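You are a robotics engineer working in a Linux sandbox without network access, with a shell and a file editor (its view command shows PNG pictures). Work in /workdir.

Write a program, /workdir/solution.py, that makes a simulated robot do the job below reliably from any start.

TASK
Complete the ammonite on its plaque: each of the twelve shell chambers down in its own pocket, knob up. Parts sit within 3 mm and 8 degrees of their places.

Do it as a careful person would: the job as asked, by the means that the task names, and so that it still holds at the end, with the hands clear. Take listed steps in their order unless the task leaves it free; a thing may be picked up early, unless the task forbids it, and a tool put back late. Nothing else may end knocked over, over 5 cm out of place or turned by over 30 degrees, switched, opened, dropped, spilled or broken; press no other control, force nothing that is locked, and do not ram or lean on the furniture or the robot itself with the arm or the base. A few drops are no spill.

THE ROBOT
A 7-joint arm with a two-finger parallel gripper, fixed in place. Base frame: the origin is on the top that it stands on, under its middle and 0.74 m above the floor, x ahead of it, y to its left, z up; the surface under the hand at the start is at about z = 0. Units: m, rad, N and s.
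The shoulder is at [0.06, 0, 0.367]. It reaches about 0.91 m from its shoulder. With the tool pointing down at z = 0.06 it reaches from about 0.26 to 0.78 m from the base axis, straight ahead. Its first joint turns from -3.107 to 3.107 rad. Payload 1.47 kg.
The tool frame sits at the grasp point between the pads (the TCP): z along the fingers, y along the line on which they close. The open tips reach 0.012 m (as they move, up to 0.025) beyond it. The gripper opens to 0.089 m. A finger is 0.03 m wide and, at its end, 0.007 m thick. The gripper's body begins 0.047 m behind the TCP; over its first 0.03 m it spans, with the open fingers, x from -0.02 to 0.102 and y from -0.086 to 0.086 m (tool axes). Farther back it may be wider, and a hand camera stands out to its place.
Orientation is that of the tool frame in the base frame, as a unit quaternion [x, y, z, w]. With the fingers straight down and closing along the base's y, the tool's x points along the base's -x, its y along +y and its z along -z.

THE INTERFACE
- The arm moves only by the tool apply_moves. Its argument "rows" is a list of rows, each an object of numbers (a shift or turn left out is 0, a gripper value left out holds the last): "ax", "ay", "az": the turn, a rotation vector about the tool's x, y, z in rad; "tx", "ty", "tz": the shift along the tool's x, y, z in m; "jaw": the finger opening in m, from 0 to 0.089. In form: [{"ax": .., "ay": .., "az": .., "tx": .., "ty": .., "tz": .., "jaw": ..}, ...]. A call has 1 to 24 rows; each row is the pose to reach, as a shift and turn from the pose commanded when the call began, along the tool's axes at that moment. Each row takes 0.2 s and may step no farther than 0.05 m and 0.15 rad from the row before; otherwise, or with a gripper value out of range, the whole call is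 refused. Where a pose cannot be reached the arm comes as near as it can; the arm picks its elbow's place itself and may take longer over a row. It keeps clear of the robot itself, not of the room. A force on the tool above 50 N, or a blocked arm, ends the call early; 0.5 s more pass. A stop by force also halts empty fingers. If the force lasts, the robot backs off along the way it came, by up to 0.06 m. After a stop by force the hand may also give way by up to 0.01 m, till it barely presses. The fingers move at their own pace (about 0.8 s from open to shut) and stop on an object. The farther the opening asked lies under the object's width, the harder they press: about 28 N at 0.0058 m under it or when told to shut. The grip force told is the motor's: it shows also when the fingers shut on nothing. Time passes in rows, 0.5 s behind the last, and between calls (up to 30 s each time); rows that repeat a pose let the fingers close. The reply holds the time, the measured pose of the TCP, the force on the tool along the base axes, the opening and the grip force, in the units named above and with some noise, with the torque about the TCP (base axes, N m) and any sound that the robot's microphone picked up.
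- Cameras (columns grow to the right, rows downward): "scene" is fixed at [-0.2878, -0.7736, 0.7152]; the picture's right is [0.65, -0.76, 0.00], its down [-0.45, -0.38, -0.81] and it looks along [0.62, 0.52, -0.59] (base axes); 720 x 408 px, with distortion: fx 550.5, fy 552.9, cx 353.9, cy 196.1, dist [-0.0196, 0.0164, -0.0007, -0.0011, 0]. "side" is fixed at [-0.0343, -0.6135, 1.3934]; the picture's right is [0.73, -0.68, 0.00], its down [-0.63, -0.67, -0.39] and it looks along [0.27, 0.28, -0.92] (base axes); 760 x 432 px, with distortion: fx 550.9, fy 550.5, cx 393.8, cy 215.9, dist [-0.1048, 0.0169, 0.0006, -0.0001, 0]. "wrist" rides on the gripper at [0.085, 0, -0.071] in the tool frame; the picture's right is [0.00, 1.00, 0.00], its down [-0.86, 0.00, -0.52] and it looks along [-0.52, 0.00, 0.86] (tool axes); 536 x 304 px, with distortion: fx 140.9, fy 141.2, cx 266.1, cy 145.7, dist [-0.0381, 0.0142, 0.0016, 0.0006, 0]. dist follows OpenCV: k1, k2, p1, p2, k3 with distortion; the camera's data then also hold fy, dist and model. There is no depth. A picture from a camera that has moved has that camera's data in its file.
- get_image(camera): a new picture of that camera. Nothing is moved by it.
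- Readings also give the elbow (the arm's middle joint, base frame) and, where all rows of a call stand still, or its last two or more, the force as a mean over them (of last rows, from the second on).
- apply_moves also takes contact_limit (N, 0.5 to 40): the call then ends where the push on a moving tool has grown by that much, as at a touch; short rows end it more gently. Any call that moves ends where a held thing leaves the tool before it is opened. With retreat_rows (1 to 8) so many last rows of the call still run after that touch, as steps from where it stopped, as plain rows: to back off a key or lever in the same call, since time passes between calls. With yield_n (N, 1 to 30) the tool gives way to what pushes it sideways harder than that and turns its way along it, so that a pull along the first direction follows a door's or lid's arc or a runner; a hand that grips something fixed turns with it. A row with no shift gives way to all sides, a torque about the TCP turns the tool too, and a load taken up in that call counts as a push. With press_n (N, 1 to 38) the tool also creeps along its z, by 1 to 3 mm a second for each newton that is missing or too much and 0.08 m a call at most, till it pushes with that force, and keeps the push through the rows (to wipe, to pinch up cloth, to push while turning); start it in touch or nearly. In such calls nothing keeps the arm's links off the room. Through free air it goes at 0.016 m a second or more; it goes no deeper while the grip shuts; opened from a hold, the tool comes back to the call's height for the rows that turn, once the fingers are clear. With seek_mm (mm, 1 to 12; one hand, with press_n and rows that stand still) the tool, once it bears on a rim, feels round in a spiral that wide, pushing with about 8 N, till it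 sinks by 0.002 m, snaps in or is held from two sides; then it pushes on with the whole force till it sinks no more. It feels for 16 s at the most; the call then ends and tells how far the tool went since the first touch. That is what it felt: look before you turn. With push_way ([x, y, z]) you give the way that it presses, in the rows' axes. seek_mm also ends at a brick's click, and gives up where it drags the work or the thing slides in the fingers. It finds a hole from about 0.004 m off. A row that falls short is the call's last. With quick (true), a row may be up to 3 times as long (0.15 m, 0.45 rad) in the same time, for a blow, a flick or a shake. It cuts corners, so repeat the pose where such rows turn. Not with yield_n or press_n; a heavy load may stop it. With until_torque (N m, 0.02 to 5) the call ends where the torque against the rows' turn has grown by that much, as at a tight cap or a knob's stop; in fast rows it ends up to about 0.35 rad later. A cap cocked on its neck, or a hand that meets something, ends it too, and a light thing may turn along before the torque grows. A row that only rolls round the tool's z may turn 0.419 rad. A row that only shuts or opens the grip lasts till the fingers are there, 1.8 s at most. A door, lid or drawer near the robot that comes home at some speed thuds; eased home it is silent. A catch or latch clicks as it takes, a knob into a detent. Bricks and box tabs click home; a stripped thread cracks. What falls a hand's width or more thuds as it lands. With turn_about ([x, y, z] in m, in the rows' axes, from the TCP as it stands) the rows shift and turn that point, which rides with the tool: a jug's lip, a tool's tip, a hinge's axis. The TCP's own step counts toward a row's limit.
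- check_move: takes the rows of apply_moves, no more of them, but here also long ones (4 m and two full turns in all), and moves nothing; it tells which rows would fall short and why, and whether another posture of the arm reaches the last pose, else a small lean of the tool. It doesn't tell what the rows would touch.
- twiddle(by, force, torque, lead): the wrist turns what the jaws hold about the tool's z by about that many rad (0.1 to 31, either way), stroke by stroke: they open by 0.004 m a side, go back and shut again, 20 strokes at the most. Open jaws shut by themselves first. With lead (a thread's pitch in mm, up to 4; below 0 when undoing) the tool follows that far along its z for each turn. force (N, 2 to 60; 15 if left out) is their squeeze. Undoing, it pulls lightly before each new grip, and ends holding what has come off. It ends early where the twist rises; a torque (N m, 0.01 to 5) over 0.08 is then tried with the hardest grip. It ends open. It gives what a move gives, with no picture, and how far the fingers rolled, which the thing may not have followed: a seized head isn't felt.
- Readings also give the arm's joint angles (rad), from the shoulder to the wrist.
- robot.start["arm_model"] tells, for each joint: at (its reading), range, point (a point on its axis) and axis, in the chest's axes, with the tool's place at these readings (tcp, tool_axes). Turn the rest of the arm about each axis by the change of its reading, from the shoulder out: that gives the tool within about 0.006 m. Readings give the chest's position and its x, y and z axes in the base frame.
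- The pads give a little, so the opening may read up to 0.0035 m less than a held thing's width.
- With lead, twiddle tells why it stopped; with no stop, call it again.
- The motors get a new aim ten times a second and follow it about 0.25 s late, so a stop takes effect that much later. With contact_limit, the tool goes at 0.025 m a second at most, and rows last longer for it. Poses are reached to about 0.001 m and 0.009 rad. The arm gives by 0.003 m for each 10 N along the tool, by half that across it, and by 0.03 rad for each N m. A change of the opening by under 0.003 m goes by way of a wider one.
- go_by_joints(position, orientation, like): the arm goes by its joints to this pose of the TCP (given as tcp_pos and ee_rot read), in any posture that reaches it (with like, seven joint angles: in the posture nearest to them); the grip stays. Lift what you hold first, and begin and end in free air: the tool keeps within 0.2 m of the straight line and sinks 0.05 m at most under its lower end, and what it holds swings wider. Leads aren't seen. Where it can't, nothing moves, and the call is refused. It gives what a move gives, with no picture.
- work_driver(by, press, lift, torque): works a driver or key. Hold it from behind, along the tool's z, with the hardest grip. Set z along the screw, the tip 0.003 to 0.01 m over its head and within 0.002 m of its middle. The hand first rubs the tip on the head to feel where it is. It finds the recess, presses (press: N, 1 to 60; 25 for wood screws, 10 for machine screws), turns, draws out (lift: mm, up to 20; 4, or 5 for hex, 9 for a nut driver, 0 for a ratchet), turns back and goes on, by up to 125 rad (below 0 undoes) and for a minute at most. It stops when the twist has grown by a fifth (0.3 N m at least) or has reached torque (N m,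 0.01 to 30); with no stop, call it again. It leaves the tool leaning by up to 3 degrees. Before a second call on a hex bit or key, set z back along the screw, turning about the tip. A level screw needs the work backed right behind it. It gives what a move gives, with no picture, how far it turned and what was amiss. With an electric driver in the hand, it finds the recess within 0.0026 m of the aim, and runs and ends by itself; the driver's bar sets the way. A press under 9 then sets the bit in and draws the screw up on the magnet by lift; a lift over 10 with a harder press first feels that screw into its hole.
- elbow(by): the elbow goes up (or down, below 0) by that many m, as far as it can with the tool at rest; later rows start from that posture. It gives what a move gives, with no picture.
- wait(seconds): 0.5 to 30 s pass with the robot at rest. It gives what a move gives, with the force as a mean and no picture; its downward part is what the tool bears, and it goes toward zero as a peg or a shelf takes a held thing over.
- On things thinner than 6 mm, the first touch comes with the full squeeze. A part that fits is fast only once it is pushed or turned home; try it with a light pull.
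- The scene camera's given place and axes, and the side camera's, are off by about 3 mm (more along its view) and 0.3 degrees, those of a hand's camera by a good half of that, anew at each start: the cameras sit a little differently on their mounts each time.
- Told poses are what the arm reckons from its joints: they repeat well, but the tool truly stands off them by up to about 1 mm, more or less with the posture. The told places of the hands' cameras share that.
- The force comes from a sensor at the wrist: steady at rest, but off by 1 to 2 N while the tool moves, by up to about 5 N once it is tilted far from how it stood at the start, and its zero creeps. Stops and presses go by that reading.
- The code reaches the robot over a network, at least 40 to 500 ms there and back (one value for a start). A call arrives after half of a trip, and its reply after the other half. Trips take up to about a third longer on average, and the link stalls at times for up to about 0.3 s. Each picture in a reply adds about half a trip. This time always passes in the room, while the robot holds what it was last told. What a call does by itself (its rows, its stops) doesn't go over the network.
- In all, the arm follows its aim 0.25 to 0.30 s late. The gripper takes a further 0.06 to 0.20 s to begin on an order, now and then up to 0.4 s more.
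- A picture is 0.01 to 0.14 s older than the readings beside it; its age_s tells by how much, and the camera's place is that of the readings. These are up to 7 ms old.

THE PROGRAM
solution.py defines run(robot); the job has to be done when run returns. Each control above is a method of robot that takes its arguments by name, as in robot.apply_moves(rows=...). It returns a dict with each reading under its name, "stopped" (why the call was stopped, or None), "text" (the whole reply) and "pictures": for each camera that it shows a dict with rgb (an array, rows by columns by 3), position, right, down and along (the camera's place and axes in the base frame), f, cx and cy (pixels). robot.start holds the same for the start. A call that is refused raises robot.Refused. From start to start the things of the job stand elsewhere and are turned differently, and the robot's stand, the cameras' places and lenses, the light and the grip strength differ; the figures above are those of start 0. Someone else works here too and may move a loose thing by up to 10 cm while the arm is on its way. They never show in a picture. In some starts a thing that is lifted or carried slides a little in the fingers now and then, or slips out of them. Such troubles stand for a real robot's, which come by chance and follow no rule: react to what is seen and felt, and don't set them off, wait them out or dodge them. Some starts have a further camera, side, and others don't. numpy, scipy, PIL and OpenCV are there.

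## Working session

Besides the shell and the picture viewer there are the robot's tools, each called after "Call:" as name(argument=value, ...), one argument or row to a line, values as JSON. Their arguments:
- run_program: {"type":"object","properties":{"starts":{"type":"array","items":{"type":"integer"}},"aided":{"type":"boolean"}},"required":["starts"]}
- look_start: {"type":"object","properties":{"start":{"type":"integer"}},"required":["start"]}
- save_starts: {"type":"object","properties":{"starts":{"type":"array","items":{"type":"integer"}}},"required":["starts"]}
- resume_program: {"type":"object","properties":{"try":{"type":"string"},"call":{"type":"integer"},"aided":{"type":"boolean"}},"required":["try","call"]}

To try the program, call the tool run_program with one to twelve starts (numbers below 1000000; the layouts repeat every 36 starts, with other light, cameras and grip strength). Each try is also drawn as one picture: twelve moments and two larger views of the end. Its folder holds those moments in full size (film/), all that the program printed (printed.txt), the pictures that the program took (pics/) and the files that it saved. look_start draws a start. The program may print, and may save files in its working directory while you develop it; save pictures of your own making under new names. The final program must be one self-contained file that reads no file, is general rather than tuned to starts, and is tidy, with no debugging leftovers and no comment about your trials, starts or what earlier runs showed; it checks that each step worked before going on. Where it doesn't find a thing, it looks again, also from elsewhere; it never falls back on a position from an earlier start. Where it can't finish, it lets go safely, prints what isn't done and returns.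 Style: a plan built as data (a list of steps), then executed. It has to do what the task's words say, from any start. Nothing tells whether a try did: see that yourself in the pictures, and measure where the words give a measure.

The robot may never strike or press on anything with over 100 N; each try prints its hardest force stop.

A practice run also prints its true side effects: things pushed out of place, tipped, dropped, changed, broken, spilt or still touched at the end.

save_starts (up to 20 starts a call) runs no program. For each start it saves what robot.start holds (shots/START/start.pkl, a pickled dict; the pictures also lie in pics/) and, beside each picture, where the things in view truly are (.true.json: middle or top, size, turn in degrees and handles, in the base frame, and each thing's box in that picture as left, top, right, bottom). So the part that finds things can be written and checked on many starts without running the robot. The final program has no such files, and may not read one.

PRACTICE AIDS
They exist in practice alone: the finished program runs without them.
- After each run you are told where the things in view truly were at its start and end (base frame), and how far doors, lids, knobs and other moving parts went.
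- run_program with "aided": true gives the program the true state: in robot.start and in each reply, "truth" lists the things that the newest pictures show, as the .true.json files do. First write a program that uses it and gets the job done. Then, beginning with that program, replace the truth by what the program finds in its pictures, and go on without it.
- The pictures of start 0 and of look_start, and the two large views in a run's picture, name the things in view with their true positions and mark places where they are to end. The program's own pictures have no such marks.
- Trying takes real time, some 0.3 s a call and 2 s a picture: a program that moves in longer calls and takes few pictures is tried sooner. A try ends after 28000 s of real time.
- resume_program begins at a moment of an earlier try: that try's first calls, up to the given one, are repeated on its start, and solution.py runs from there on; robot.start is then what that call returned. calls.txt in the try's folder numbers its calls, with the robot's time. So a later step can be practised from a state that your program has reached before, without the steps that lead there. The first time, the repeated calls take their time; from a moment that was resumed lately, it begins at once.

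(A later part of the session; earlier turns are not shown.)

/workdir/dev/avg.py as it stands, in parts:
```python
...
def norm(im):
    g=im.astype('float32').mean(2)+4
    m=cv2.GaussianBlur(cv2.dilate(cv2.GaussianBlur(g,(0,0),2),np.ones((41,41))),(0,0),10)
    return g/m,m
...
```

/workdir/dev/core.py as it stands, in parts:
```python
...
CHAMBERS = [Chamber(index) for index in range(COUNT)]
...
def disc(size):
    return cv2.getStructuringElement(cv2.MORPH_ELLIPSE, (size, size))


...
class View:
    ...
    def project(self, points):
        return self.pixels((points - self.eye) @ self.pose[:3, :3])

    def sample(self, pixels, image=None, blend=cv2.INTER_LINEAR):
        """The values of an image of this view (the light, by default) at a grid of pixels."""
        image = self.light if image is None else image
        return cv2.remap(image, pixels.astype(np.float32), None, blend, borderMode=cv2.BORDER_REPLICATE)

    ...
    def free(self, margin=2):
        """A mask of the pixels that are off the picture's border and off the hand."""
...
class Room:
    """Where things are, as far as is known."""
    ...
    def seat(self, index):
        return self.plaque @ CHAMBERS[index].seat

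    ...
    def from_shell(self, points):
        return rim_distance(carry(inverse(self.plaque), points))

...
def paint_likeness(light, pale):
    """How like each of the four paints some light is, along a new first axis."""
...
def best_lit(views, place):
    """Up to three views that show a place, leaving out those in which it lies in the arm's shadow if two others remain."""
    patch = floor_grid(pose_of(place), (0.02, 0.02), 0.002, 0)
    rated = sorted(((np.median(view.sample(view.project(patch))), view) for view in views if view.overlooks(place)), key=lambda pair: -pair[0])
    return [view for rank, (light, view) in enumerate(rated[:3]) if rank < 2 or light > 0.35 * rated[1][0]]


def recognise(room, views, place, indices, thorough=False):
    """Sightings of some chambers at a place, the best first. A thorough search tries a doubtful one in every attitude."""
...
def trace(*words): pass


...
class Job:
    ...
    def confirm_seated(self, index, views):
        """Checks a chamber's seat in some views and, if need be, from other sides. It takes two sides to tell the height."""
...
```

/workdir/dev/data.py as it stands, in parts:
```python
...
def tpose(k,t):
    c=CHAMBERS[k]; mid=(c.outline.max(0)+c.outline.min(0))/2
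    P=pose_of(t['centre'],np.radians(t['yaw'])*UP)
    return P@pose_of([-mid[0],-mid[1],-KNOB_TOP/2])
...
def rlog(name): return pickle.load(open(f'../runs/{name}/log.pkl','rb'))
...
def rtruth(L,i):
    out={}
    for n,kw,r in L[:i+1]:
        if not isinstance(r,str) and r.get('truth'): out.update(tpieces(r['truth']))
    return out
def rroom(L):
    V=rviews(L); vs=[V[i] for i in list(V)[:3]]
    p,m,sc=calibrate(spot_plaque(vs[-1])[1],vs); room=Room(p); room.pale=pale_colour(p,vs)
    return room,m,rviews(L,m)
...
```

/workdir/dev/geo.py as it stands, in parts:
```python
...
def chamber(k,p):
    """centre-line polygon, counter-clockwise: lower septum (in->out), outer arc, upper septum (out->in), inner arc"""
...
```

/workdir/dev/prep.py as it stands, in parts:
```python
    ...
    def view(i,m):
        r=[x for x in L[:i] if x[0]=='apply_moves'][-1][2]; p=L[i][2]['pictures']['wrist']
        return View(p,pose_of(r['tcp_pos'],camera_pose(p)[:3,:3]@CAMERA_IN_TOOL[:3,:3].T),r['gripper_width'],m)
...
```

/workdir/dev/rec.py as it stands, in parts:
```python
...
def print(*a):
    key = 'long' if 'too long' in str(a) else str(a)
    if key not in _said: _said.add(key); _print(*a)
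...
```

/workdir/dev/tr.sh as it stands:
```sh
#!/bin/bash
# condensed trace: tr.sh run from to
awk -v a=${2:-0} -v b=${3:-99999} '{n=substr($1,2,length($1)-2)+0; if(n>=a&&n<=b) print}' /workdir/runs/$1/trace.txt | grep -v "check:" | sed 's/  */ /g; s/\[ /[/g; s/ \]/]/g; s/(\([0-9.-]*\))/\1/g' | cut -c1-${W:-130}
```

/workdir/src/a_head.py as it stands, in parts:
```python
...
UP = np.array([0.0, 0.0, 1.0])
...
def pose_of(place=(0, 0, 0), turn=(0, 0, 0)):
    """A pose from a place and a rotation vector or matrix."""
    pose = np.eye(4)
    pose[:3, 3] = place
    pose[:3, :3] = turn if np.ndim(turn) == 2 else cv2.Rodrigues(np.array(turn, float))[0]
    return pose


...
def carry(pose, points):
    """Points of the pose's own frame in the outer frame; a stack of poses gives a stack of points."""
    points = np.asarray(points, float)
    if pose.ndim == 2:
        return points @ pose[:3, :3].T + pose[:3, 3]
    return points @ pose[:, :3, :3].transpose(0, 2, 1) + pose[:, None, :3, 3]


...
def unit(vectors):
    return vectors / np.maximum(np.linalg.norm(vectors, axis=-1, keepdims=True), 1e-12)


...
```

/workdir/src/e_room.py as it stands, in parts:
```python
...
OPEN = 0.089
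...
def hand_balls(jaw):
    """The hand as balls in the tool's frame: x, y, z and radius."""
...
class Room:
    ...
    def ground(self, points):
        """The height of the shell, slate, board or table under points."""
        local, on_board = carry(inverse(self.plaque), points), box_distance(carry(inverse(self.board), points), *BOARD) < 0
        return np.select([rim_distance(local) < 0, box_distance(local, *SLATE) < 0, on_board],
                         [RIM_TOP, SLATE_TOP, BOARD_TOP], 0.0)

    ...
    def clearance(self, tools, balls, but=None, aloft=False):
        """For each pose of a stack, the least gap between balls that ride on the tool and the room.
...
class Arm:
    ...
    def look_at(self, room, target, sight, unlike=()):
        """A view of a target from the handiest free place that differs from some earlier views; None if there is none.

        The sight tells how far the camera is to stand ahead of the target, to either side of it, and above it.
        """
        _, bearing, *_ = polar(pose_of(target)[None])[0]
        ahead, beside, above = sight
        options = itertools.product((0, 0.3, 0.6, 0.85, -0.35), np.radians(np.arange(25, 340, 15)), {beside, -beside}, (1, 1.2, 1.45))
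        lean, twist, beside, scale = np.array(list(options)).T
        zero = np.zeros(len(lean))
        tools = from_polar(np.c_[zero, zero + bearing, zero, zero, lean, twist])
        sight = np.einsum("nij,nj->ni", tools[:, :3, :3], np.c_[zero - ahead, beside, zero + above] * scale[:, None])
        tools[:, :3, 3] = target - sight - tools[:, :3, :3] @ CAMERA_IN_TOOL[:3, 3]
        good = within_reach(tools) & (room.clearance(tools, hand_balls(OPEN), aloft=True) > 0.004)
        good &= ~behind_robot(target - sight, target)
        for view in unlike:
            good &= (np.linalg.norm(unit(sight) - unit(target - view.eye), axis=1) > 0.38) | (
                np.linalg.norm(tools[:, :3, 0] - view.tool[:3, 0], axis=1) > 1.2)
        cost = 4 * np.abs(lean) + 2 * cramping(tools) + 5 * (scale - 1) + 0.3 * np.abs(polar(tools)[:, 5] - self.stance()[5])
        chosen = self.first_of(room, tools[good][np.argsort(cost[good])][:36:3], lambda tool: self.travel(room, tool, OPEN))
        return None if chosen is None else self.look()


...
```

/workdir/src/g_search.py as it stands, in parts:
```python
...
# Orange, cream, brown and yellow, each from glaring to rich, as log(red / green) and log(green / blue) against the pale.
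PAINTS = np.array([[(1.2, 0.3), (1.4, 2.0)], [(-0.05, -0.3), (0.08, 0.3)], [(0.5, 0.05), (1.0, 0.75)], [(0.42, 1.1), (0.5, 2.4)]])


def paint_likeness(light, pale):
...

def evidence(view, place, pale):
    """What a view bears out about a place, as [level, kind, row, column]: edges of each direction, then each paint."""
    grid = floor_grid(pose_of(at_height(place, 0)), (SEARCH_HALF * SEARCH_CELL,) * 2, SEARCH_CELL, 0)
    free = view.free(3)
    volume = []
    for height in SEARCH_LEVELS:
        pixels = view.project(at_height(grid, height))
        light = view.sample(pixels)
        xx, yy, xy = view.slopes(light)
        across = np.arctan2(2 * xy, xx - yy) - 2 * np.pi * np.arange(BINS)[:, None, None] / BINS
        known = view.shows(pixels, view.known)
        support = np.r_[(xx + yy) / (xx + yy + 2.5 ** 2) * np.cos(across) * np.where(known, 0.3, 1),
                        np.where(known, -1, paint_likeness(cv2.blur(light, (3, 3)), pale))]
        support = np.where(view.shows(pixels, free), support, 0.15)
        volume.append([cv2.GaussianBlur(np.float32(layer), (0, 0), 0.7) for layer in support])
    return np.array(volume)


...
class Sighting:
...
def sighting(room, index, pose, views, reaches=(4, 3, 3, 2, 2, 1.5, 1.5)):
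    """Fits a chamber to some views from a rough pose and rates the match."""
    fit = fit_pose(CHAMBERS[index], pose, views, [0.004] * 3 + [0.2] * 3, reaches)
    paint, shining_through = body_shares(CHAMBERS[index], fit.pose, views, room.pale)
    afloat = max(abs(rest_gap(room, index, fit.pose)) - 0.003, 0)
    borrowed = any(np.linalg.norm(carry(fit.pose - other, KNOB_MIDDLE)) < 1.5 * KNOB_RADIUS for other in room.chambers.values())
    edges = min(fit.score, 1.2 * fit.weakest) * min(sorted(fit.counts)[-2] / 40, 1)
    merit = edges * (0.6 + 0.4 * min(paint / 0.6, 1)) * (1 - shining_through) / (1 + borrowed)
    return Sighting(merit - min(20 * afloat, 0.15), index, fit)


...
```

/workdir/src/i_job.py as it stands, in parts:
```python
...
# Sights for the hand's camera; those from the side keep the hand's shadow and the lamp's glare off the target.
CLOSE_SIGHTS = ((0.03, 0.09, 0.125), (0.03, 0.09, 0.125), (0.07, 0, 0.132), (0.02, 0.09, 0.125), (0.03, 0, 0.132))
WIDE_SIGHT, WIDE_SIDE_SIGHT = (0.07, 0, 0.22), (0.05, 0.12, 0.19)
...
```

```bash
cd /workdir/dev; cat > t_seat2.py <<'EOF'
from data import *
import core,sys,re,itertools
class A:
    def look_at(s,*a): return None
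core.CLOSE_SIGHTS=()
for run in sys.argv[1:]:
    L=rlog(run); room,m,V=rroom(L); job=Job.__new__(Job); job.room=room; job.arm=A()
    rows=[tuple(map(int,re.match(r'\[(\d+)\]  knob (\d+)',l).groups())) for l in open(f'../runs/{run}/trace.txt') if ' knob' in l]
    out=[]
    for k,g in itertools.groupby(rows,key=lambda r:r[1]):
        ids=sorted({i for i,_ in g if i in V})
        if len(ids)<2: continue
        t=rtruth(L,ids[-1])[k]; seated=np.linalg.norm(tpose(k,t)[:3,3]-room.seat(k)[:3,3])<0.003
        out.append(f"{k}:{len(ids)}{'+' if job.confirm_seated(k,[V[i] for i in ids]) else '-'}{'' if seated else '(not)'}")
    print(run,' '.join(out))
EOF
OMP_NUM_THREADS=1 timeout 550 python t_seat2.py 013_start{44,61,54,42,40,55,43,71}; cd ..; for s in 61 55; do W=120 dev/tr.sh 013_start$s | grep -vE "knob|pocket|in hand|before|gripped|probe|shell|down|aside" | awk '{n=substr($1,2,length($1)-2)+0; if(n>125) print}' | cut -c1-95 | grep -v " found" | head -70; done
```

```text
013_start44 0:2+ 1:2+ 2:2+ 3:2+ 4:2+ 5:2+ 6:2+ 7:2+ 8:2+ 9:2+ 10:2+ 11:2+
013_start61 0:2+ 1:2+ 2:2+ 3:3+ 4:2+ 5:2+ 6:2+ 7:3+ 8:2+ 9:2+ 10:3+ 11:3+
013_start54 0:2+ 1:2+ 2:2+ 3:2+ 4:2+ 5:2+ 6:2+ 7:2+ 8:2+ 9:2+ 10:2+ 11:2+
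013_start42 0:2+ 1:2+ 2:3+ 3:2+ 4:5+ 5:2+ 6:3+ 7:5+ 8:6+ 9:2+ 10:3+ 11:2+ 1:2- 3:2-
013_start40 0:2+ 1:2+ 2:2+ 3:2+ 4:2- 5:2+ 6:2+ 7:2+ 8:2+ 9:4+ 10:3+ 11:2+ 4:2+
013_start55 0:2+ 1:2+ 2:2+ 3:2+ 4:2+ 5:2+ 6:2+ 7:2+ 8:2+ 9:2+ 10:2+ 11:2+
013_start43 0:2+ 1:2+ 2:2+ 3:3+ 4:2+ 5:2+ 6:2+ 7:2+ 8:3+ 9:2+ 10:2+ 11:2+ 4:2+ 5:2- 6:2-
013_start71 0:2+ 1:2+ 2:2+ 3:2+ 4:2+ 5:2+ 6:2+ 7:2+ 8:2+ 9:2+ 10:2+ 11:2+
[128] GRIP 1 direct [0. 0. -1.] [12. 0. 36.88] [0.71 -0.68 0.09 0. 0. 2.15]
[145] GRIP 2 bite 0.0 [0.5 0. -0.87] [-19.55 -0. 36.51] [0.77 -0.61 0.09 -0.28 -0.44 2.58]
[158] reset [-1.24 -0.27 -0.01 2.4 -0. 1.01 0.]
[161] reset [-1.24 -0.27 -0.01 2.4 -0. 1.01 0.]
[167] inspect [0.19 -0.39] 2 [(2, 0.71, 1), (2, 0.47, 2), (2, 0.45, 1)]
[169] GRIP 2 direct [0. 0. -1.] [12. 0. 36.88] [0.42 -1.28 0.09 -0. -0. 5.32]
[175] STOPPED: stopped in row 21: the held thing left the tool; the commanded pose is now the m
[175] SLIPPED [424.3 -279.9 100.8] [418.53 -299.77 64.06]
[182] inspect [0.42 -0.3] 2 [(2, 0.22, 2), (2, 0.19, 124), (2, 0.18, 85)]
[185] inspect [0.42 -0.3] 3 [(2, 0.22, 2), (2, 0.19, 124), (2, 0.18, 85)]
[195] spots [(0.14, [511, -194]), (0.13, [525, -379]), (0.08, [438, -110])]
[201] inspect [0.37 -0.32] 2 [(2, 0.5, 77), (2, 0.49, 75), (2, 0.46, 90)]
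[204] inspect [0.37 -0.32] 3 [(2, 0.5, 77), (2, 0.49, 75), (2, 0.46, 90)]
[207] inspect [0.37 -0.32] 4 [(2, 0.49, 89), (2, 0.45, 76), (2, 0.43, 76)]
[210] inspect [0.37 -0.32] 5 [(2, 0.58, 88), (2, 0.49, 77), (2, 0.48, 75)]
[213] GRIP 2 bite 0.0 [1. 0. -0.] [-29.1 -0. 23.28] [0.43 -0.84 0.09 0.03 0.07 0.77]
[227] reset [-1.23 -0.27 -0.02 2.4 -0.01 1.01 0.01]
[230] reset [-1.23 -0.27 -0.02 2.4 -0.01 1.01 0.01]
[236] inspect [0.19 -0.39] 2 [(2, 0.67, 1), (2, 0.65, 1), (2, 0.42, 4)]
[238] GRIP 2 direct [0. 0. -1.] [8. 0. 36.88] [0.4 -1.24 0.08 -0. 0.01 2.26]
[259] GRIP 3 direct [0. 0. -1.] [12. -0. 36.88] [0.51 -1.17 0.09 -0. -0. 5.23]
[266] FORCED 3 [0.05 -0.03 0.]
[267] SLIPPED [401.4 -256.4 116.2] [400.35 -267.88 79.4]
[274] inspect [0.4 -0.27] 2 [(3, 0.64, 1), (3, 0.54, 9), (3, 0.48, 3)]
[276] GRIP 3 bite 0.0 [0. -0. -1.] [8. -0. 36.88] [0.44 -0.65 0.1 0.01 -0.02 1.03]
[290] reset [-1.26 -0.27 -0.01 2.41 -0. 1. -0.]
[293] reset [-1.26 -0.27 -0.01 2.4 -0. 1.01 0.]
[299] inspect [0.19 -0.4] 2 [(3, 0.72, 0), (3, 0.42, 1), (3, 0.42, 2)]
[301] GRIP 3 direct [0. 0. -1.] [12. 0. 36.88] [0.42 -1.22 0.08 0. 0. 1.33]
[322] GRIP 4 direct [-0.26 -0. -0.97] [14.94 0. 37.41] [0.72 -0.25 0.09 -0.25 -0.1 5.13]
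[341] GRIP 5 direct [0. 0. -1.] [8. 0. 36.88] [0.39 -1.53 0.08 -0. 0. 1.68]
[347] FORCED 5 [0. -0.06 0.]
[348] SLIPPED [450. -227.5 131.4] [470.77 -223.38 100.62]
[354] inspect [0.47 -0.22] 2 [(5, 0.17, 10), (5, 0.16, 90), (5, 0.15, 91)]
[357] inspect [0.47 -0.22] 3 [(5, 0.17, 10), (5, 0.16, 90), (5, 0.15, 91)]
[366] spots [(0.34, [550, -163]), (0.1, [326, -182]), (0.1, [319, -197])]
[372] inspect [0.55 -0.16] 2 [(5, 0.85, 1), (5, 0.46, 1), (5, 0.45, 1)]
[374] GRIP 5 bite 0.0 [-0. 0. -1.] [8. -0. 36.88] [0.51 -0.33 0.09 0.01 -0.01 3.27]
[389] reset [-1.33 -0.27 -0.05 2.4 -0.02 1.01 0.01]
[392] reset [-1.33 -0.27 -0.05 2.4 -0.02 1.01 0.01]
[398] inspect [0.13 -0.4] 2 [(5, 0.83, 1), (5, 0.45, 2), (5, 0.44, 1)]
[400] GRIP 5 direct [0. 0. -1.] [8. 0. 36.88] [0.4 -1.42 0.08 0. 0. 4.06]
[418] GRIP 6 direct [0. 0. -1.] [8. 0. 36.88] [0.7 -0.46 0.09 0. 0. 1.7]
[424] FORCED 6 [-0.02 0.09 0.]
[425] SLIPPED [475. -371.6 117.5] [482.84 -371.7 80.41]
[432] inspect [0.48 -0.37] 2 [(6, 0.57, 16), (6, 0.31, 13), (6, 0.29, 175)]
[434] GRIP 6 bite 0.0 [-0. -0. -1.] [8. 0. 36.88] [0.58 -0.73 0.1 0.12 0.25 2.49]
[448] reset [-1.34 -0.27 -0.04 2.4 -0.01 1.01 0.01]
[451] reset [-1.34 -0.27 -0.04 2.4 -0.01 1.01 0.02]
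[457] inspect [0.13 -0.4] 2 [(6, 0.67, 1), (6, 0.55, 4), (6, 0.48, 8)]
[459] GRIP 6 direct [0. 0. -1.] [8. 0. 36.88] [0.41 -1.38 0.08 0. -0. 1.37]
[477] GRIP 7 direct [0. 0. -1.] [8. 0. 36.88] [0.29 -1.39 0.08 0.01 -0. 1.44]
[498] GRIP 8 direct [0. 0. -1.] [8. 0. 36.88] [0.62 -0.39 0.08 -0. 0. 4.43]
[517] GRIP 9 direct [0. 0. -1.] [8. 0. 36.88] [0.37 -0.98 0.09 -0. -0. 1.5]
[536] GRIP 10 bite 0.0 [0. -0. -1.] [8. 0. 36.88] [0.6 -0.96 0.09 0.15 0.2 5.04]
[551] reset [-1.23 -0.27 -0.01 2.4 -0. 1.01 -0.]
[554] reset [-1.23 -0.27 -0.01 2.4 -0. 1.01 0.]
[560] inspect [0.19 -0.4] 2 []
[569] spots [(0.41, [248, -322]), (0.1, [54, -275]), (0.09, [372, -471])]
[575] inspect [0.25 -0.32] 2 [(10, 0.8, 1), (10, 0.39, 3), (10, 0.39, 3)]
[577] GRIP 10 direct [0. 0. -1.] [8. 0. 36.88] [0.37 -1.06 0.08 -0.01 -0. 3.82]
[597] GRIP 11 bite 0.0 [0.5 -0. -0.87] [-19.55 0. 36.54] [0.77 -0.38 0.09 0.19 -0.49 3.53]
[610] reset [-1.24 -0.27 -0.01 2.4 -0. 1.01 0.]
[613] reset [-1.24 -0.27 -0.02 2.4 -0.01 1.01 0.]
[619] inspect [0.19 -0.39] 2 [(11, 0.83, 0), (11, 0.35, 3), (11, 0.35, 2)]
[621] GRIP 11 direct [0. 0. -1.] [8. -0. 36.88] [0.42 -1.27 0.08 0. -0. 4.9]
[654] calls 655 clock 1160.3 cpu 204
[132] inspect [0.34 -0.66] 2 [(9, 0.9, 13), (9, 0.62, 5), (9, 0.54, 10)]
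[138] inspect [0.11 -0.46] 2 [(5, 0.86, 16), (5, 0.66, 3), (5, 0.65, 11)]
[144] inspect [0.13 -0.62] 2 [(1, 0.27, 27), (1, 0.22, 124), (5, 0.22, 31)]
[155] inspect [0.15 0.14] 2 [(1, 0.13, 3), (1, 0.13, 24), (1, 0.09, 107)]
[166] inspect [0.27 -0.64] 2 [(9, 0.11, 28), (5, 0.1, 11), (9, 0.09, 89)]
[172] inspect [0.16 -0.11] 2 [(1, 0.11, 124), (1, 0.08, 114), (1, 0.07, 107)]
[180] inspect [0.09 -0.11] 2 [(5, 0.16, 1), (5, 0.15, 122), (5, 0.15, 2)]
[186] inspect [0.46 0.14] 2 [(1, 0.41, 156), (1, 0.33, 152), (1, 0.32, 159)]
[189] inspect [0.46 0.14] 3 [(1, 0.37, 158), (1, 0.29, 75), (1, 0.27, 176)]
[192] inspect [0.46 0.14] 4 [(1, 0.33, 163), (1, 0.26, 25), (1, 0.25, 14)]
[198] inspect [0.45 0.28] 2 [(6, 0.43, 27), (6, 0.4, 76), (6, 0.39, 137)]
[201] inspect [0.45 0.28] 3 [(8, 0.41, 145), (10, 0.39, 141), (6, 0.39, 138)]
[204] inspect [0.45 0.28] 4 [(6, 0.38, 145), (6, 0.38, 24), (10, 0.38, 138)]
[211] inspect [0.41 -0.12] 2 [(9, 0.1, 3), (5, 0.09, 4), (5, 0.09, 5)]
[218] inspect [0.16 -0.64] 2 [(1, 0.28, 144), (1, 0.22, 28), (1, 0.22, 122)]
[224] inspect [0.16 -0.37] 2 [(5, 0.09, 120), (5, 0.06, 132), (9, 0.06, 8)]
[231] inspect [0.29 0.14] 2 [(5, 0.22, 128), (5, 0.15, 26), (9, 0.14, 1)]
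[262] spots [(0.57, [46, -539]), (0.41, [355, 183]), (0.27, [312, 215]), (0.21, [230, 143]), (0
[268] inspect [0.05 -0.54] 2 [(7, 0.87, 1), (3, 0.63, 1), (3, 0.63, 4)]
[270] GRIP 0 bite 0.0 [1. 0. -0.] [-27.1 -0. 17.9] [0.33 -1.5 0.09 0.03 -0.02 0.8]
[284] reset [-1.04 -0.27 -0.02 2.4 -0.01 1.01 0.]
[287] reset [-1.04 -0.27 -0.02 2.4 -0.01 1.01 0.]
[293] inspect [0.35 -0.51] 2 [(0, 0.86, 1), (0, 0.68, 2), (0, 0.64, 2)]
[295] GRIP 0 direct [0. 0. -1.] [12. 0. 36.88] [0.57 -1.06 0.08 0. 0. 2.84]
[301] FORCED 0 [0.07 -0.06 0.]
[302] SLIPPED [231.8 -323.5 122.4] [228.92 -335.83 85.62]
[308] inspect [0.23 -0.34] 2 [(0, 0.61, 0), (0, 0.54, 12), (0, 0.53, 2)]
[312] inspect [0.23 -0.34] 3 [(0, 0.61, 1), (0, 0.49, 2), (0, 0.48, 4)]
[314] GRIP 0 bite 0.0 [-0. -0. -1.] [8. -0. 36.88] [0.37 -1.12 0.1 0.01 0.01 3.86]
[327] reset [-1.04 -0.27 -0.04 2.4 -0.01 1.01 0.01]
[330] reset [-1.04 -0.27 -0.04 2.4 -0.01 1.01 0.01]
[336] inspect [0.3 -0.45] 2 [(0, 0.9, 1), (0, 0.67, 2), (1, 0.49, 3)]
[338] GRIP 0 direct [0. 0. -1.] [12. 0. 36.88] [0.5 -1.1 0.08 0. 0.01 3.66]
[356] GRIP 1 direct [0. 0. -1.] [10. 0. 36.88] [0.35 0.37 0.08 -0.01 0. 5.25]
[374] GRIP 2 direct [0. 0. -1.] [12. 0. 36.88] [0.29 0.3 0.09 0.01 0. 2.18]
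[392] GRIP 3 direct [0. 0. -1.] [8. 0. 36.88] [0.52 -1.25 0.09 -0. 0. 2.58]
[398] FORCED 3 [0.04 0.06 0.]
[399] SLIPPED [341.9 -290.1 102.9] [347.37 -296.45 66.45]
[407] inspect [0.35 -0.3] 2 [(3, 0.71, 1), (3, 0.59, 2), (3, 0.59, 2)]
[409] GRIP 3 bite 0.0 [0. 0. -1.] [8. 0. 36.88] [0.41 -0.77 0.09 -0.01 -0.01 1.67]
[422] reset [-1.17 -0.27 -0.01 2.4 -0. 1.01 -0.]
[425] reset [-1.16 -0.27 -0.01 2.4 -0. 1.01 -0.]
[431] inspect [0.25 -0.45] 2 [(3, 0.88, 0), (3, 0.63, 0), (3, 0.63, 2)]
[433] GRIP 3 direct [0. 0. -1.] [8. 0. 36.88] [0.49 -1.16 0.08 0. -0. 0.96]
[455] GRIP 4 direct [-0.26 0. -0.97] [14.94 0. 37.43] [0.19 0.26 0.09 0.16 0.21 2.5]
[473] GRIP 5 bite 0.0 [0. 0. -1.] [8. 0. 36.88] [0.46 -1.49 0.09 0.28 -0.04 2.23]
[487] reset [-1.23 -0.27 -0.03 2.4 -0.01 1.01 0.01]
[490] reset [-1.23 -0.27 -0.03 2.4 -0.01 1.01 0.01]
[496] inspect [0.2 -0.45] 2 [(5, 0.88, 0), (5, 0.61, 2), (5, 0.52, 2)]
[498] GRIP 5 direct [0. 0. -1.] [10. 0. 36.88] [0.47 -1.3 0.08 -0.01 0. 4.52]
[515] GRIP 6 bite 0.0 [-0. 0. -1.] [8. 0. 36.88] [0.45 -0.3 0.09 -0.08 0.23 2.72]
[528] reset [-1.25 -0.27 -0.02 2.4 -0.01 1.01 0.01]
[531] reset [-1.25 -0.27 -0.02 2.4 -0.01 1.01 0.01]
[537] inspect [0.2 -0.45] 2 [(6, 0.85, 1), (6, 0.53, 1), (6, 0.5, 3)]
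[539] GRIP 6 direct [0. 0. -1.] [8. 0. 36.88] [0.46 -1.29 0.08 -0. 0. 3.93]
[556] GRIP 7 direct [0. 0. -1.] [8. 0. 36.88] [0.53 -1.59 0.09 -0. 0. 1.86]
[574] GRIP 8 direct [0. 0. -1.] [8. 0. 36.88] [0.25 -0.31 0.09 0. 0. 4.34]
[592] GRIP 9 bite 0.0 [-0.5 0. -0.87] [19.55 0. 36.54] [0.71 -1.16 0.09 -0.3 -0.11 5.38]
[606] reset [-1.24 -0.27 -0.04 2.4 -0.02 1.01 0.02]
[609] reset [-1.23 -0.27 -0.04 2.4 -0.02 1.01 0.02]
[615] inspect [0.2 -0.45] 2 [(9, 0.86, 1), (9, 0.46, 2), (9, 0.45, 3)]
[617] GRIP 9 direct [0. 0. -1.] [8. 0. 36.88] [0.47 -1.3 0.08 -0. 0. 4.85]
[636] GRIP 10 direct [0. 0. -1.] [8. -0. 36.88] [0.7 -0.99 0.08 -0. 0. 3.13]
[654] GRIP 11 bite 0.0 [-0. -0. -1.] [8. -0. 36.88] [0.44 -0. 0.09 -0. 0.17 3.14]
[669] reset [0.42 -0.27 0.01 2.4 -0. 1.01 0.]
[675] inspect [0.4 0.07] 2 [(11, 0.8, 1), (11, 0.41, 3), (11, 0.38, 2)]
[677] GRIP 11 direct [0. 0. -1.] [8. 0. 36.88] [0.34 0.19 0.09 0. -0. 3.72]
[711] calls 712 clock 1112.2 cpu 256
```

```bash
cd /workdir; awk '{n=substr($1,2,length($1)-2)+0; if(n>=145&&n<=170) print}' runs/013_start61/trace.txt | cut -c1-200; cd dev; timeout 100 python - <<'EOF'
from data import *
L=rlog('013_start61')
for i in range(150,169):
    n,kw,r=L[i]
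    print(i,n,len(kw.get('rows',[])),r if isinstance(r,str) else (np.array(r.get('tcp_pos',[])),np.array(r.get('joint angles',[])),r['text'][:60] if n=='check_move' else ''))
EOF
```

```text
[145] GRIP 2 bite 0.0 [ 0.5   0.   -0.87] [-19.55  -0.    36.51] [ 0.77 -0.61  0.09 -0.28 -0.44  2.58]
[146]  before grip 0.5 [47] 0.67 [ 0.74 -0.07  0.01  0.14 -0.04 26.48]
[148]  gripped 0.012 0.0108 [0.4, -1.5, 1.2] [-0.06  0.19  0.31 -2.67  1.56 -3.86]
[151]  aside [ 0.41 -1.25  0.11 -0.03 -0.52  3.08] 0 -5.0
[152]  down [-0.18 -0.28  0.1  -5.33 -0.24  0.97] [0.5, -1.7, 1.5]
[158]  reset [-1.24 -0.27 -0.01  2.4  -0.    1.01  0.  ]
[161]  reset [-1.24 -0.27 -0.01  2.4  -0.    1.01  0.  ]
[167]  inspect [ 0.19 -0.39] 2 [(2, (0.71), 1), (2, (0.47), 2), (2, (0.45), 1)]
[167]  found 2 [ 189.19 -393.57    9.  ] -89 1
[169] GRIP 2 direct [ 0.  0. -1.] [12.    0.   36.88] [ 0.42 -1.28  0.09 -0.   -0.    5.32]
[170]  before grip 0.82 [69] 0.74 [-0.4  -0.58 -0.01 -0.81 -0.87 15.48]
150 check_move 16 (array([], dtype=float64), array([], dtype=float64), 'every row is in reach')
151 apply_moves 16 (array([ 0.19, -0.39,  0.11]), array([-0.58,  0.47, -0.75,  2.77, -0.48, -0.57,  0.6 ]), '')
152 apply_moves 22 (array([ 0.19, -0.39,  0.05]), array([-0.65,  0.74, -0.64,  2.69, -0.4 , -0.77,  0.64]), '')
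153 apply_moves 2 (array([ 0.19, -0.39,  0.05]), array([-0.65,  0.74, -0.64,  2.69, -0.4 , -0.77,  0.64]), '')
154 apply_moves 3 (array([ 0.19, -0.38,  0.07]), array([-0.61,  0.64, -0.68,  2.77, -0.41, -0.74,  0.61]), '')
155 apply_moves 3 (array([ 0.19, -0.38,  0.1 ]), array([-0.57,  0.51, -0.74,  2.81, -0.43, -0.65,  0.57]), '')
156 check_move 5 (array([], dtype=float64), array([], dtype=float64), 'every row is in reach')
157 apply_moves 6 (array([ 0.18, -0.36,  0.3 ]), array([-0.64, -0.32, -0.57,  2.4 , -0.2 ,  1.03,  0.22]), '')
158 go_by_joints 0 (array([ 0.18, -0.36,  0.3 ]), array([-1.24, -0.27, -0.01,  2.4 , -0.  ,  1.01,  0.  ]), '')
159 check_move 1 (array([], dtype=float64), array([], dtype=float64), 'every row is in reach')
160 apply_moves 2 (array([ 0.18, -0.36,  0.3 ]), array([-1.24, -0.27, -0.01,  2.4 , -0.  ,  1.01,  0.  ]), '')
161 go_by_joints 0 (array([ 0.18, -0.36,  0.3 ]), array([-1.24, -0.27, -0.01,  2.4 , -0.  ,  1.01,  0.  ]), '')
162 check_move 6 (array([], dtype=float64), array([], dtype=float64), 'every row is in reach')
163 apply_moves 7 (array([ 0.19, -0.38,  0.08]), array([-1.22,  0.32, -0.03,  2.5 ,  0.04,  0.33,  0.05]), '')
164 get_image 0 (array([], dtype=float64), array([], dtype=float64), '')
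165 check_move 3 (array([], dtype=float64), array([], dtype=float64), 'every row is in reach')
166 apply_moves 4 (array([ 0.24, -0.3 ,  0.08]), array([-1.06,  0.23,  0.02,  2.69, -0.04,  0.22,  0.08]), '')
167 get_image 0 (array([], dtype=float64), array([], dtype=float64), '')
168 check_move 19 (array([], dtype=float64), array([], dtype=float64), 'every row is in reach')
```

```bash
cd /workdir/dev; cat > merits.py <<'EOF'
from data import *
import sys,re,itertools
T=[];F=[]
for run in sys.argv[1:]:
    L=rlog(run); P=None
    for n,kw,r in L:
        for t in (r.get('truth') or []) if not isinstance(r,str) else []:
            if t['name']=='ammonite plaque': P=pose_of([*t['centre'][:2],0],np.radians(t['yaw'])*UP)
    room=Room(P); rows=[]
    for l in open(f'../runs/{run}/trace.txt'):
        m=re.match(r'\[(\d+)\]  inspect \[ *(\S+) +(\S+?) *\] (\d) \[\((\d+), \(?([\d.-]+)\)?, (\d+)',l)
        if m: rows.append([float(x) for x in m.groups()])
    for j,(i,x,y,n,k,mer,tilt) in enumerate(rows):
        if j+1<len(rows) and rows[j+1][3]>n and rows[j+1][1:3]==[x,y]: continue
        t=rtruth(L,int(i))[int(k)]; real=np.hypot(t['centre'][0]-x,t['centre'][1]-y)<0.035
        sh=room.from_shell(np.array([x,y,0]))<0.03
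        (T if real else F).append((mer,'shell' if sh else 'off',run[-2:],int(i),int(k),int(tilt),x,y))
print('true, lowest');[print(t) for t in sorted(T)[:22]]
print('false, highest');[print(t) for t in sorted(F)[::-1][:10]]
print(len(T),len(F))
EOF
OMP_NUM_THREADS=1 timeout 500 python merits.py 013_start{44,61,54,42,40,55,43,71}
```

```text
true, lowest
(0.18, 'shell', '42', 433, 2, 3, 0.24, -0.17)
(0.19, 'shell', '42', 198, 2, 93, 0.23, -0.17)
(0.21, 'shell', '42', 231, 2, 14, 0.23, -0.18)
(0.21, 'shell', '42', 346, 2, 26, 0.24, -0.17)
(0.31, 'shell', '42', 212, 2, 95, 0.23, -0.17)
(0.44, 'shell', '42', 362, 2, 95, 0.23, -0.18)
(0.44, 'shell', '42', 400, 2, 95, 0.24, -0.18)
(0.46, 'shell', '42', 380, 2, 95, 0.23, -0.17)
(0.46, 'shell', '42', 449, 2, 95, 0.24, -0.18)
(0.54, 'shell', '40', 529, 10, 5, 0.31, -0.09)
(0.57, 'off', '42', 90, 0, 1, 0.15, -0.44)
(0.57, 'off', '54', 42, 1, 18, 0.45, -0.23)
(0.57, 'shell', '61', 432, 6, 16, 0.48, -0.37)
(0.58, 'shell', '61', 210, 2, 88, 0.37, -0.32)
(0.59, 'shell', '54', 384, 7, 4, 0.28, -0.35)
(0.6, 'off', '71', 196, 2, 90, 0.45, -0.19)
(0.61, 'shell', '55', 312, 0, 1, 0.23, -0.34)
(0.63, 'off', '42', 687, 6, 1, 0.2, -0.4)
(0.63, 'off', '61', 90, 2, 3, 0.7, -0.46)
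(0.63, 'shell', '43', 285, 0, 2, 0.29, -0.27)
(0.64, 'off', '54', 113, 10, 1, 0.14, -0.52)
(0.64, 'shell', '61', 274, 3, 1, 0.4, -0.27)
false, highest
(0.81, 'shell', '44', 193, 2, 109, 0.22, -0.26)
(0.5, 'off', '55', 119, 2, 4, 0.31, 0.22)
(0.38, 'off', '55', 204, 6, 145, 0.45, 0.28)
(0.38, 'off', '43', 160, 10, 141, 0.36, 0.18)
(0.37, 'off', '43', 145, 2, 3, 0.33, 0.2)
(0.33, 'off', '55', 192, 1, 163, 0.46, 0.14)
(0.33, 'off', '54', 67, 2, 27, 0.31, 0.17)
(0.3, 'off', '43', 53, 9, 1, 0.34, -0.42)
(0.28, 'off', '55', 218, 1, 144, 0.16, -0.64)
(0.27, 'off', '55', 144, 1, 27, 0.13, -0.62)
166 42
```

View /workdir/runs/013_start55/film.png

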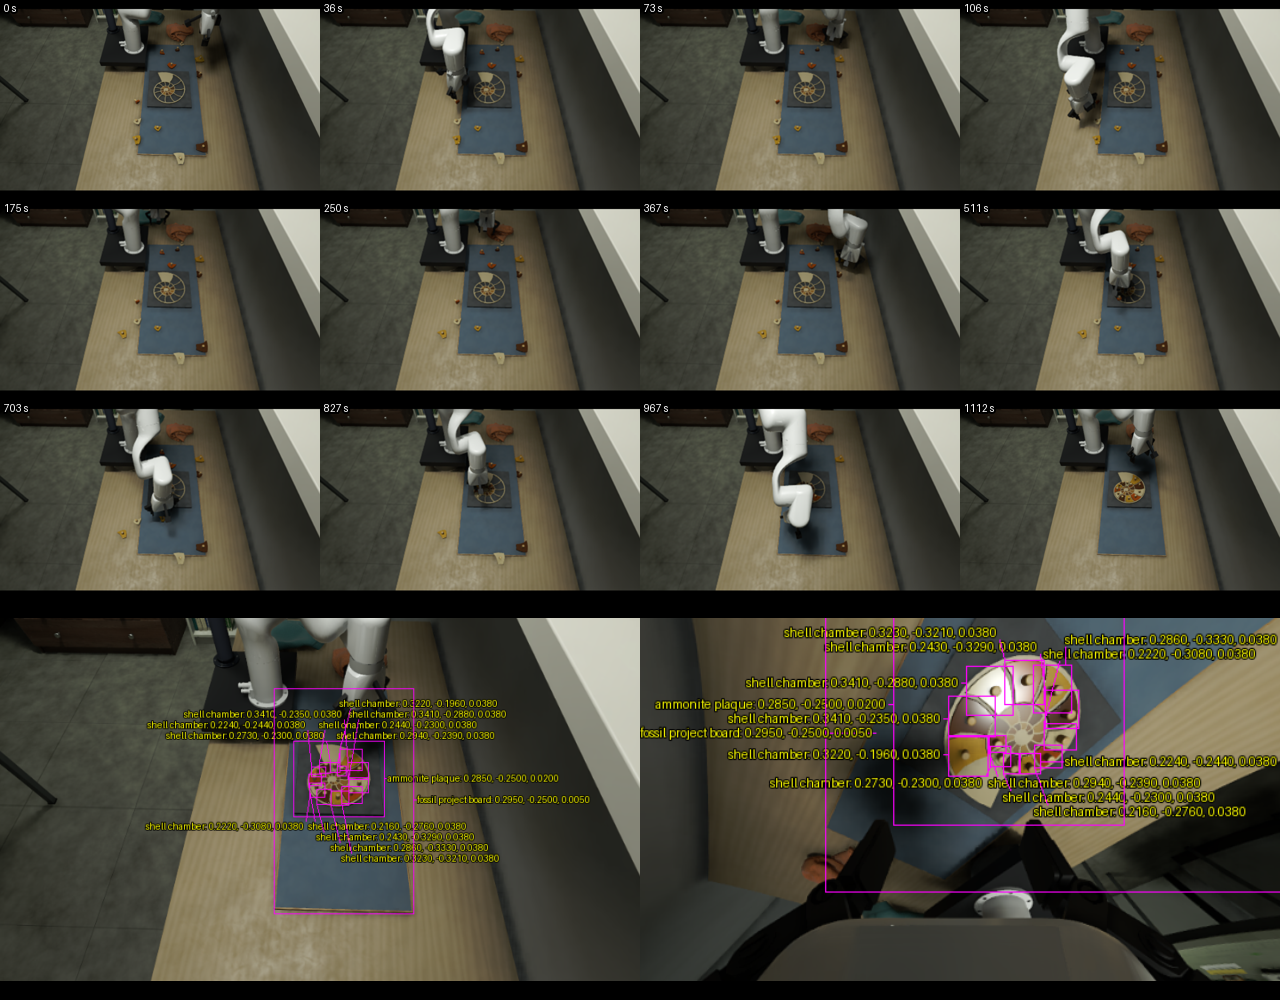

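```bash
cd /workdir/dev; cat > t_sur.py <<'EOF'
from data import *
import sys,re,itertools
def surround(ch,pose,views,pale):
    out=[]
    for v in views:
        hull=cv2.convexHull(v.project(carry(pose,ch.corners)).astype(np.float32))[:,0]
        m=np.zeros(v.light.shape[:2],np.uint8); cv2.fillConvexPoly(m,np.round(hull).astype(np.int32),1)
        ring=(cv2.dilate(m,disc(17))>cv2.dilate(m,disc(7)))&(v.free()>0)
        out.append(paint_likeness(cv2.blur(v.light,(3,3))[ring],pale)[ch.index%4].mean())
    return np.mean(out)
for run in sys.argv[1:]:
    L=rlog(run); room,m,V=rroom(L); rows=[]
    for l in open(f'../runs/{run}/trace.txt'):
        m=re.match(r'\[(\d+)\]  inspect \[ *(\S+) +(\S+?) *\] (\d) \[\((\d+), \(?([\d.-]+)\)?, (\d+)',l)
        if m: rows.append([float(x) for x in m.groups()])
    T=[];F=[]
    for j,(i,x,y,n,k,mer,tilt) in enumerate(rows):
        if j+1<len(rows) and rows[j+1][3]>n and rows[j+1][1:3]==[x,y]: continue
        t=rtruth(L,int(i))[int(k)]; real=np.hypot(t['centre'][0]-x,t['centre'][1]-y)<0.035; p=np.array([x,y,0.02])
        if room.from_shell(p)<0.03 or mer<0.22 or (real and t['centre'][2]>0.0225 and len(T)>3): continue
        vs=[V[q] for q in [q for q in V if q<=i][-int(n):]]
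        f=recognise(room,vs,p,{int(k)} if real else set(range(12)),True)
        if f: (T if real else F).append('%d:%.2f/%.2f'%(f[0].index,f[0].merit,surround(CHAMBERS[f[0].index],f[0].fit.pose,best_lit(vs,p),room.pale))+('' if real else '@%.2f,%.2f n%d'%(x,y,n)))
    print(run,'true',*T); print('   false',*F,flush=True)
EOF
(OMP_NUM_THREADS=1 timeout 560 python t_sur.py 013_start{55,54,42,44} > /tmp/a.txt &  OMP_NUM_THREADS=1 timeout 560 python t_sur.py 013_start{43,40,71,61} > /tmp/b.txt; wait); cat /tmp/a.txt /tmp/b.txt
```

```text
013_start55 true 6:0.86/0.06 8:0.92/0.00 2:0.83/0.00 1:0.89/0.43 0:0.77/0.00 11:0.85/0.01 9:0.90/0.63 5:0.86/0.60 7:0.88/0.00
   false 1:0.22/0.59@0.12,-0.57 n2 6:0.52/0.74@0.31,0.22 n5 1:0.31/0.70@0.13,-0.62 n2 1:0.32/0.58@0.46,0.14 n4 4:0.40/0.16@0.45,0.28 n4 1:0.21/0.72@0.16,-0.64 n2 5:0.20/0.60@0.29,0.14 n2
013_start54 true 1:0.50/0.38 8:0.88/0.00 4:0.89/0.00 2:0.86/0.02 3:0.80/0.01 7:0.87/0.00 6:0.84/0.04
   false 4:0.33/0.46@0.31,0.17 n4
013_start42 true 3:0.80/0.00 5:0.84/0.40 4:0.80/0.00 1:0.82/0.00 7:0.73/0.00 6:0.75/0.04
   false 10:0.26/0.39@0.36,0.24 n3
013_start44 true 10:0.82/0.00 5:0.87/0.00 7:0.89/0.00 3:0.89/0.00 1:0.74/0.87
   false
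013_start43 true 10:0.74/0.04 0:0.84/0.00 7:0.89/0.00 3:0.88/0.00 11:0.73/0.01 5:0.86/0.90 10:0.78/0.04
   false 9:0.30/0.00@0.34,-0.42 n3 2:0.37/0.55@0.33,0.20 n5 10:0.41/0.46@0.36,0.18 n5 0:0.18/0.57@0.45,0.28 n2
013_start40 true 5:0.78/0.00 0:0.90/0.00 7:0.81/0.00 3:0.86/0.00 2:0.77/0.04 9:0.86/0.90
   false
013_start71 true 7:0.86/0.00 1:0.86/0.33 10:0.90/0.03 5:0.92/0.00 6:0.91/0.04 9:0.93/0.96
   false
013_start61 true 3:0.89/0.02 0:0.87/0.00 7:0.85/0.00 9:0.86/0.01 10:0.84/0.08
   false
```

```bash
cd /workdir; cat > /tmp/ed.py <<'EOF'
def sub(path, old, new):
    s = open(path).read()
    assert s.count(old) == 1, (path, old[:60], s.count(old))
    open(path, 'w').write(s.replace(old, new))
E, G, J = 'src/e_room.py', 'src/g_search.py', 'src/i_job.py'
sub(G, '''def evidence(view, place, pale):''', '''def paint_around(chamber, pose, view, pale):
    """How much of a chamber's paint shows round about it, as it would if it were only a fold in cloth of that colour."""
    outline = cv2.convexHull(view.project(carry(pose, chamber.corners)).astype(np.float32))[:, 0]
    pixels = outline + np.array([4, 6, 8])[:, None, None] * unit(outline - outline.mean(0))
    return paint_likeness(view.sample(pixels, cv2.blur(view.light, (3, 3))), pale)[chamber.index % 4].mean()


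def evidence(view, place, pale):''')
sub(G, '''    return Sighting(merit - min''', '''    if index % 4 != CREAM and room.ground(fit.pose[:3, 3]) == 0:
        merit *= 1 - 0.6 * np.mean([paint_around(CHAMBERS[index], fit.pose, view, room.pale) for view in views])
    return Sighting(merit - min''')
sub(G, '''(0.42, 1.1), (0.5, 2.4)]])
''', '''(0.42, 1.1), (0.5, 2.4)]])
CREAM = 1                                     # the paint that the table's wood is like
''')
sub(E, "(room.clearance(tools, hand_balls(OPEN), aloft=True) > 0.004)", "(room.clearance(tools, np.r_[hand_balls(OPEN), hand_balls(self.jaw)], aloft=True) > 0.003)")
sub(J, "((0.03, 0.09, 0.125), (0.03, 0.09, 0.125), (0.07, 0, 0.132), (0.02, 0.09, 0.125), (0.03, 0, 0.132))", "((0.03, 0.09, 0.132), (0.03, 0.09, 0.132), (0.07, 0, 0.132), (0.02, 0.09, 0.132), (0.03, 0, 0.132))")
EOF
python /tmp/ed.py && dev/mk.sh && cd dev && (OMP_NUM_THREADS=1 timeout 560 python t_sur.py 013_start55 > /tmp/a.txt &  OMP_NUM_THREADS=1 timeout 560 python t_sur.py 013_start{43,40} > /tmp/b.txt; wait); cat /tmp/a.txt /tmp/b.txt; cd ..; for s in 71 40 42; do W=100 dev/tr.sh 013_start$s | grep -E "GRIP|probe|in hand" | awk '/GRIP/{if(n>1)print buf; buf=$1" "$2" "$3" "$4; n=0} /in hand/{buf=buf" | hand "$4" "$5} /probe/{n++; buf=buf" | "$3$4$5" "$8}END{if(n>1)print buf}'; done
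```

```text
013_start55 true 6:0.83/0.06 8:0.92/0.00 2:0.83/0.00 1:0.89/0.43 0:0.77/0.00 11:0.85/0.01 9:0.90/0.63 5:0.86/0.60 7:0.88/0.00
   false 1:0.22/0.59@0.12,-0.57 n2 10:0.31/0.58@0.31,0.22 n5 1:0.31/0.70@0.13,-0.62 n2 1:0.32/0.58@0.46,0.14 n4 4:0.35/0.16@0.45,0.28 n4 1:0.21/0.72@0.16,-0.64 n2 5:0.20/0.60@0.29,0.14 n2
013_start43 true 10:0.72/0.04 0:0.84/0.00 7:0.89/0.00 3:0.88/0.00 11:0.73/0.01 5:0.86/0.90 10:0.75/0.04
   false 9:0.30/0.00@0.34,-0.42 n3 2:0.25/0.55@0.33,0.20 n5 4:0.33/0.27@0.36,0.18 n5 0:0.13/0.44@0.45,0.28 n2
013_start40 true 5:0.78/0.00 0:0.90/0.00 7:0.81/0.00 3:0.86/0.00 2:0.75/0.04 9:0.86/0.90
   false
[236] GRIP 3 direct | hand 0.79 0.71 | (0,0,0) 7.36 | (-1,0,0) 7.16 | (1,0,0) 0.46
[259] GRIP 4 direct | hand 0.64 0.55 | (0,0,0) 7.49 | (-1,0,0) 7.4 | (1,0,0) 7.77 | (0,0,1) 7.22 | (0,0,-1) 7.02 | (0,1,0) 7.02 | (0,-1,0) 7.22 | hand 0.66 0.51 | (0,0,0) 7.56 | (1,1,0) 7.58 | (-1,-1,0) 7.13 | (1,-1,0) 7.8 | (-1,1,0) 6.63 | (0,0,2) 7.02 | (0,0,-2) 6.52
[450] GRIP 8 direct | hand 0.84 0.85 | (0,0,0) 8.23 | (-1,0,0) -0.68
[181] GRIP 2 direct | hand 0.65 0.62 | (0,0,0) 6.82 | (-1,0,0) -0.27
[234] GRIP 3 direct | hand 0.69 0.75 | (0,0,0) 7.03 | (-1,0,0) -0.15
[313] GRIP 4 direct | hand 0.86 0.86 | (0,0,0) 6.46 | (-1,0,0) -0.14
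[369] GRIP 5 direct | hand 0.81 0.82 | (0,0,0) 7.08 | (-1,0,0) -0.12
[390] GRIP 6 direct | hand 0.6 0.6 | (0,0,0) 6.96 | (-1,0,0) -0.14
[551] GRIP 10 direct | hand 0.57 0.63 | (0,0,0) 7.95 | (-1,0,0) 7.4 | (1,0,0) 7.5 | (0,0,1) 7.3 | (0,0,-1) 7.2 | (0,1,0) 7.3 | (0,-1,0) 7.2 | hand 0.53 0.63 | (0,0,0) 0.66
[124] GRIP 0 direct | hand 0.73 0.73 | (0,0,0) 7.51 | (-1,0,0) 7.3 | (1,0,0) -0.1
[520] GRIP 2 direct | hand 0.54 0.52 | (0,0,0) 14.53 | (-1,0,0) 7.9 | (1,0,0) -3.1
[588] GRIP 3 direct | hand 0.53 0.51 | (0,0,0) 6.87 | (-1,0,0) -0.23
[689] GRIP 6 direct | hand 0.29 0.29 | (0,0,0) 7.01 | (-1,0,0) -0.18
[857] GRIP 11 direct | hand 0.47 0.48 | (0,0,0) 6.57 | (-1,0,0) 6.87 | (1,0,0) 7.47 | (0,0,1) -0.03
```

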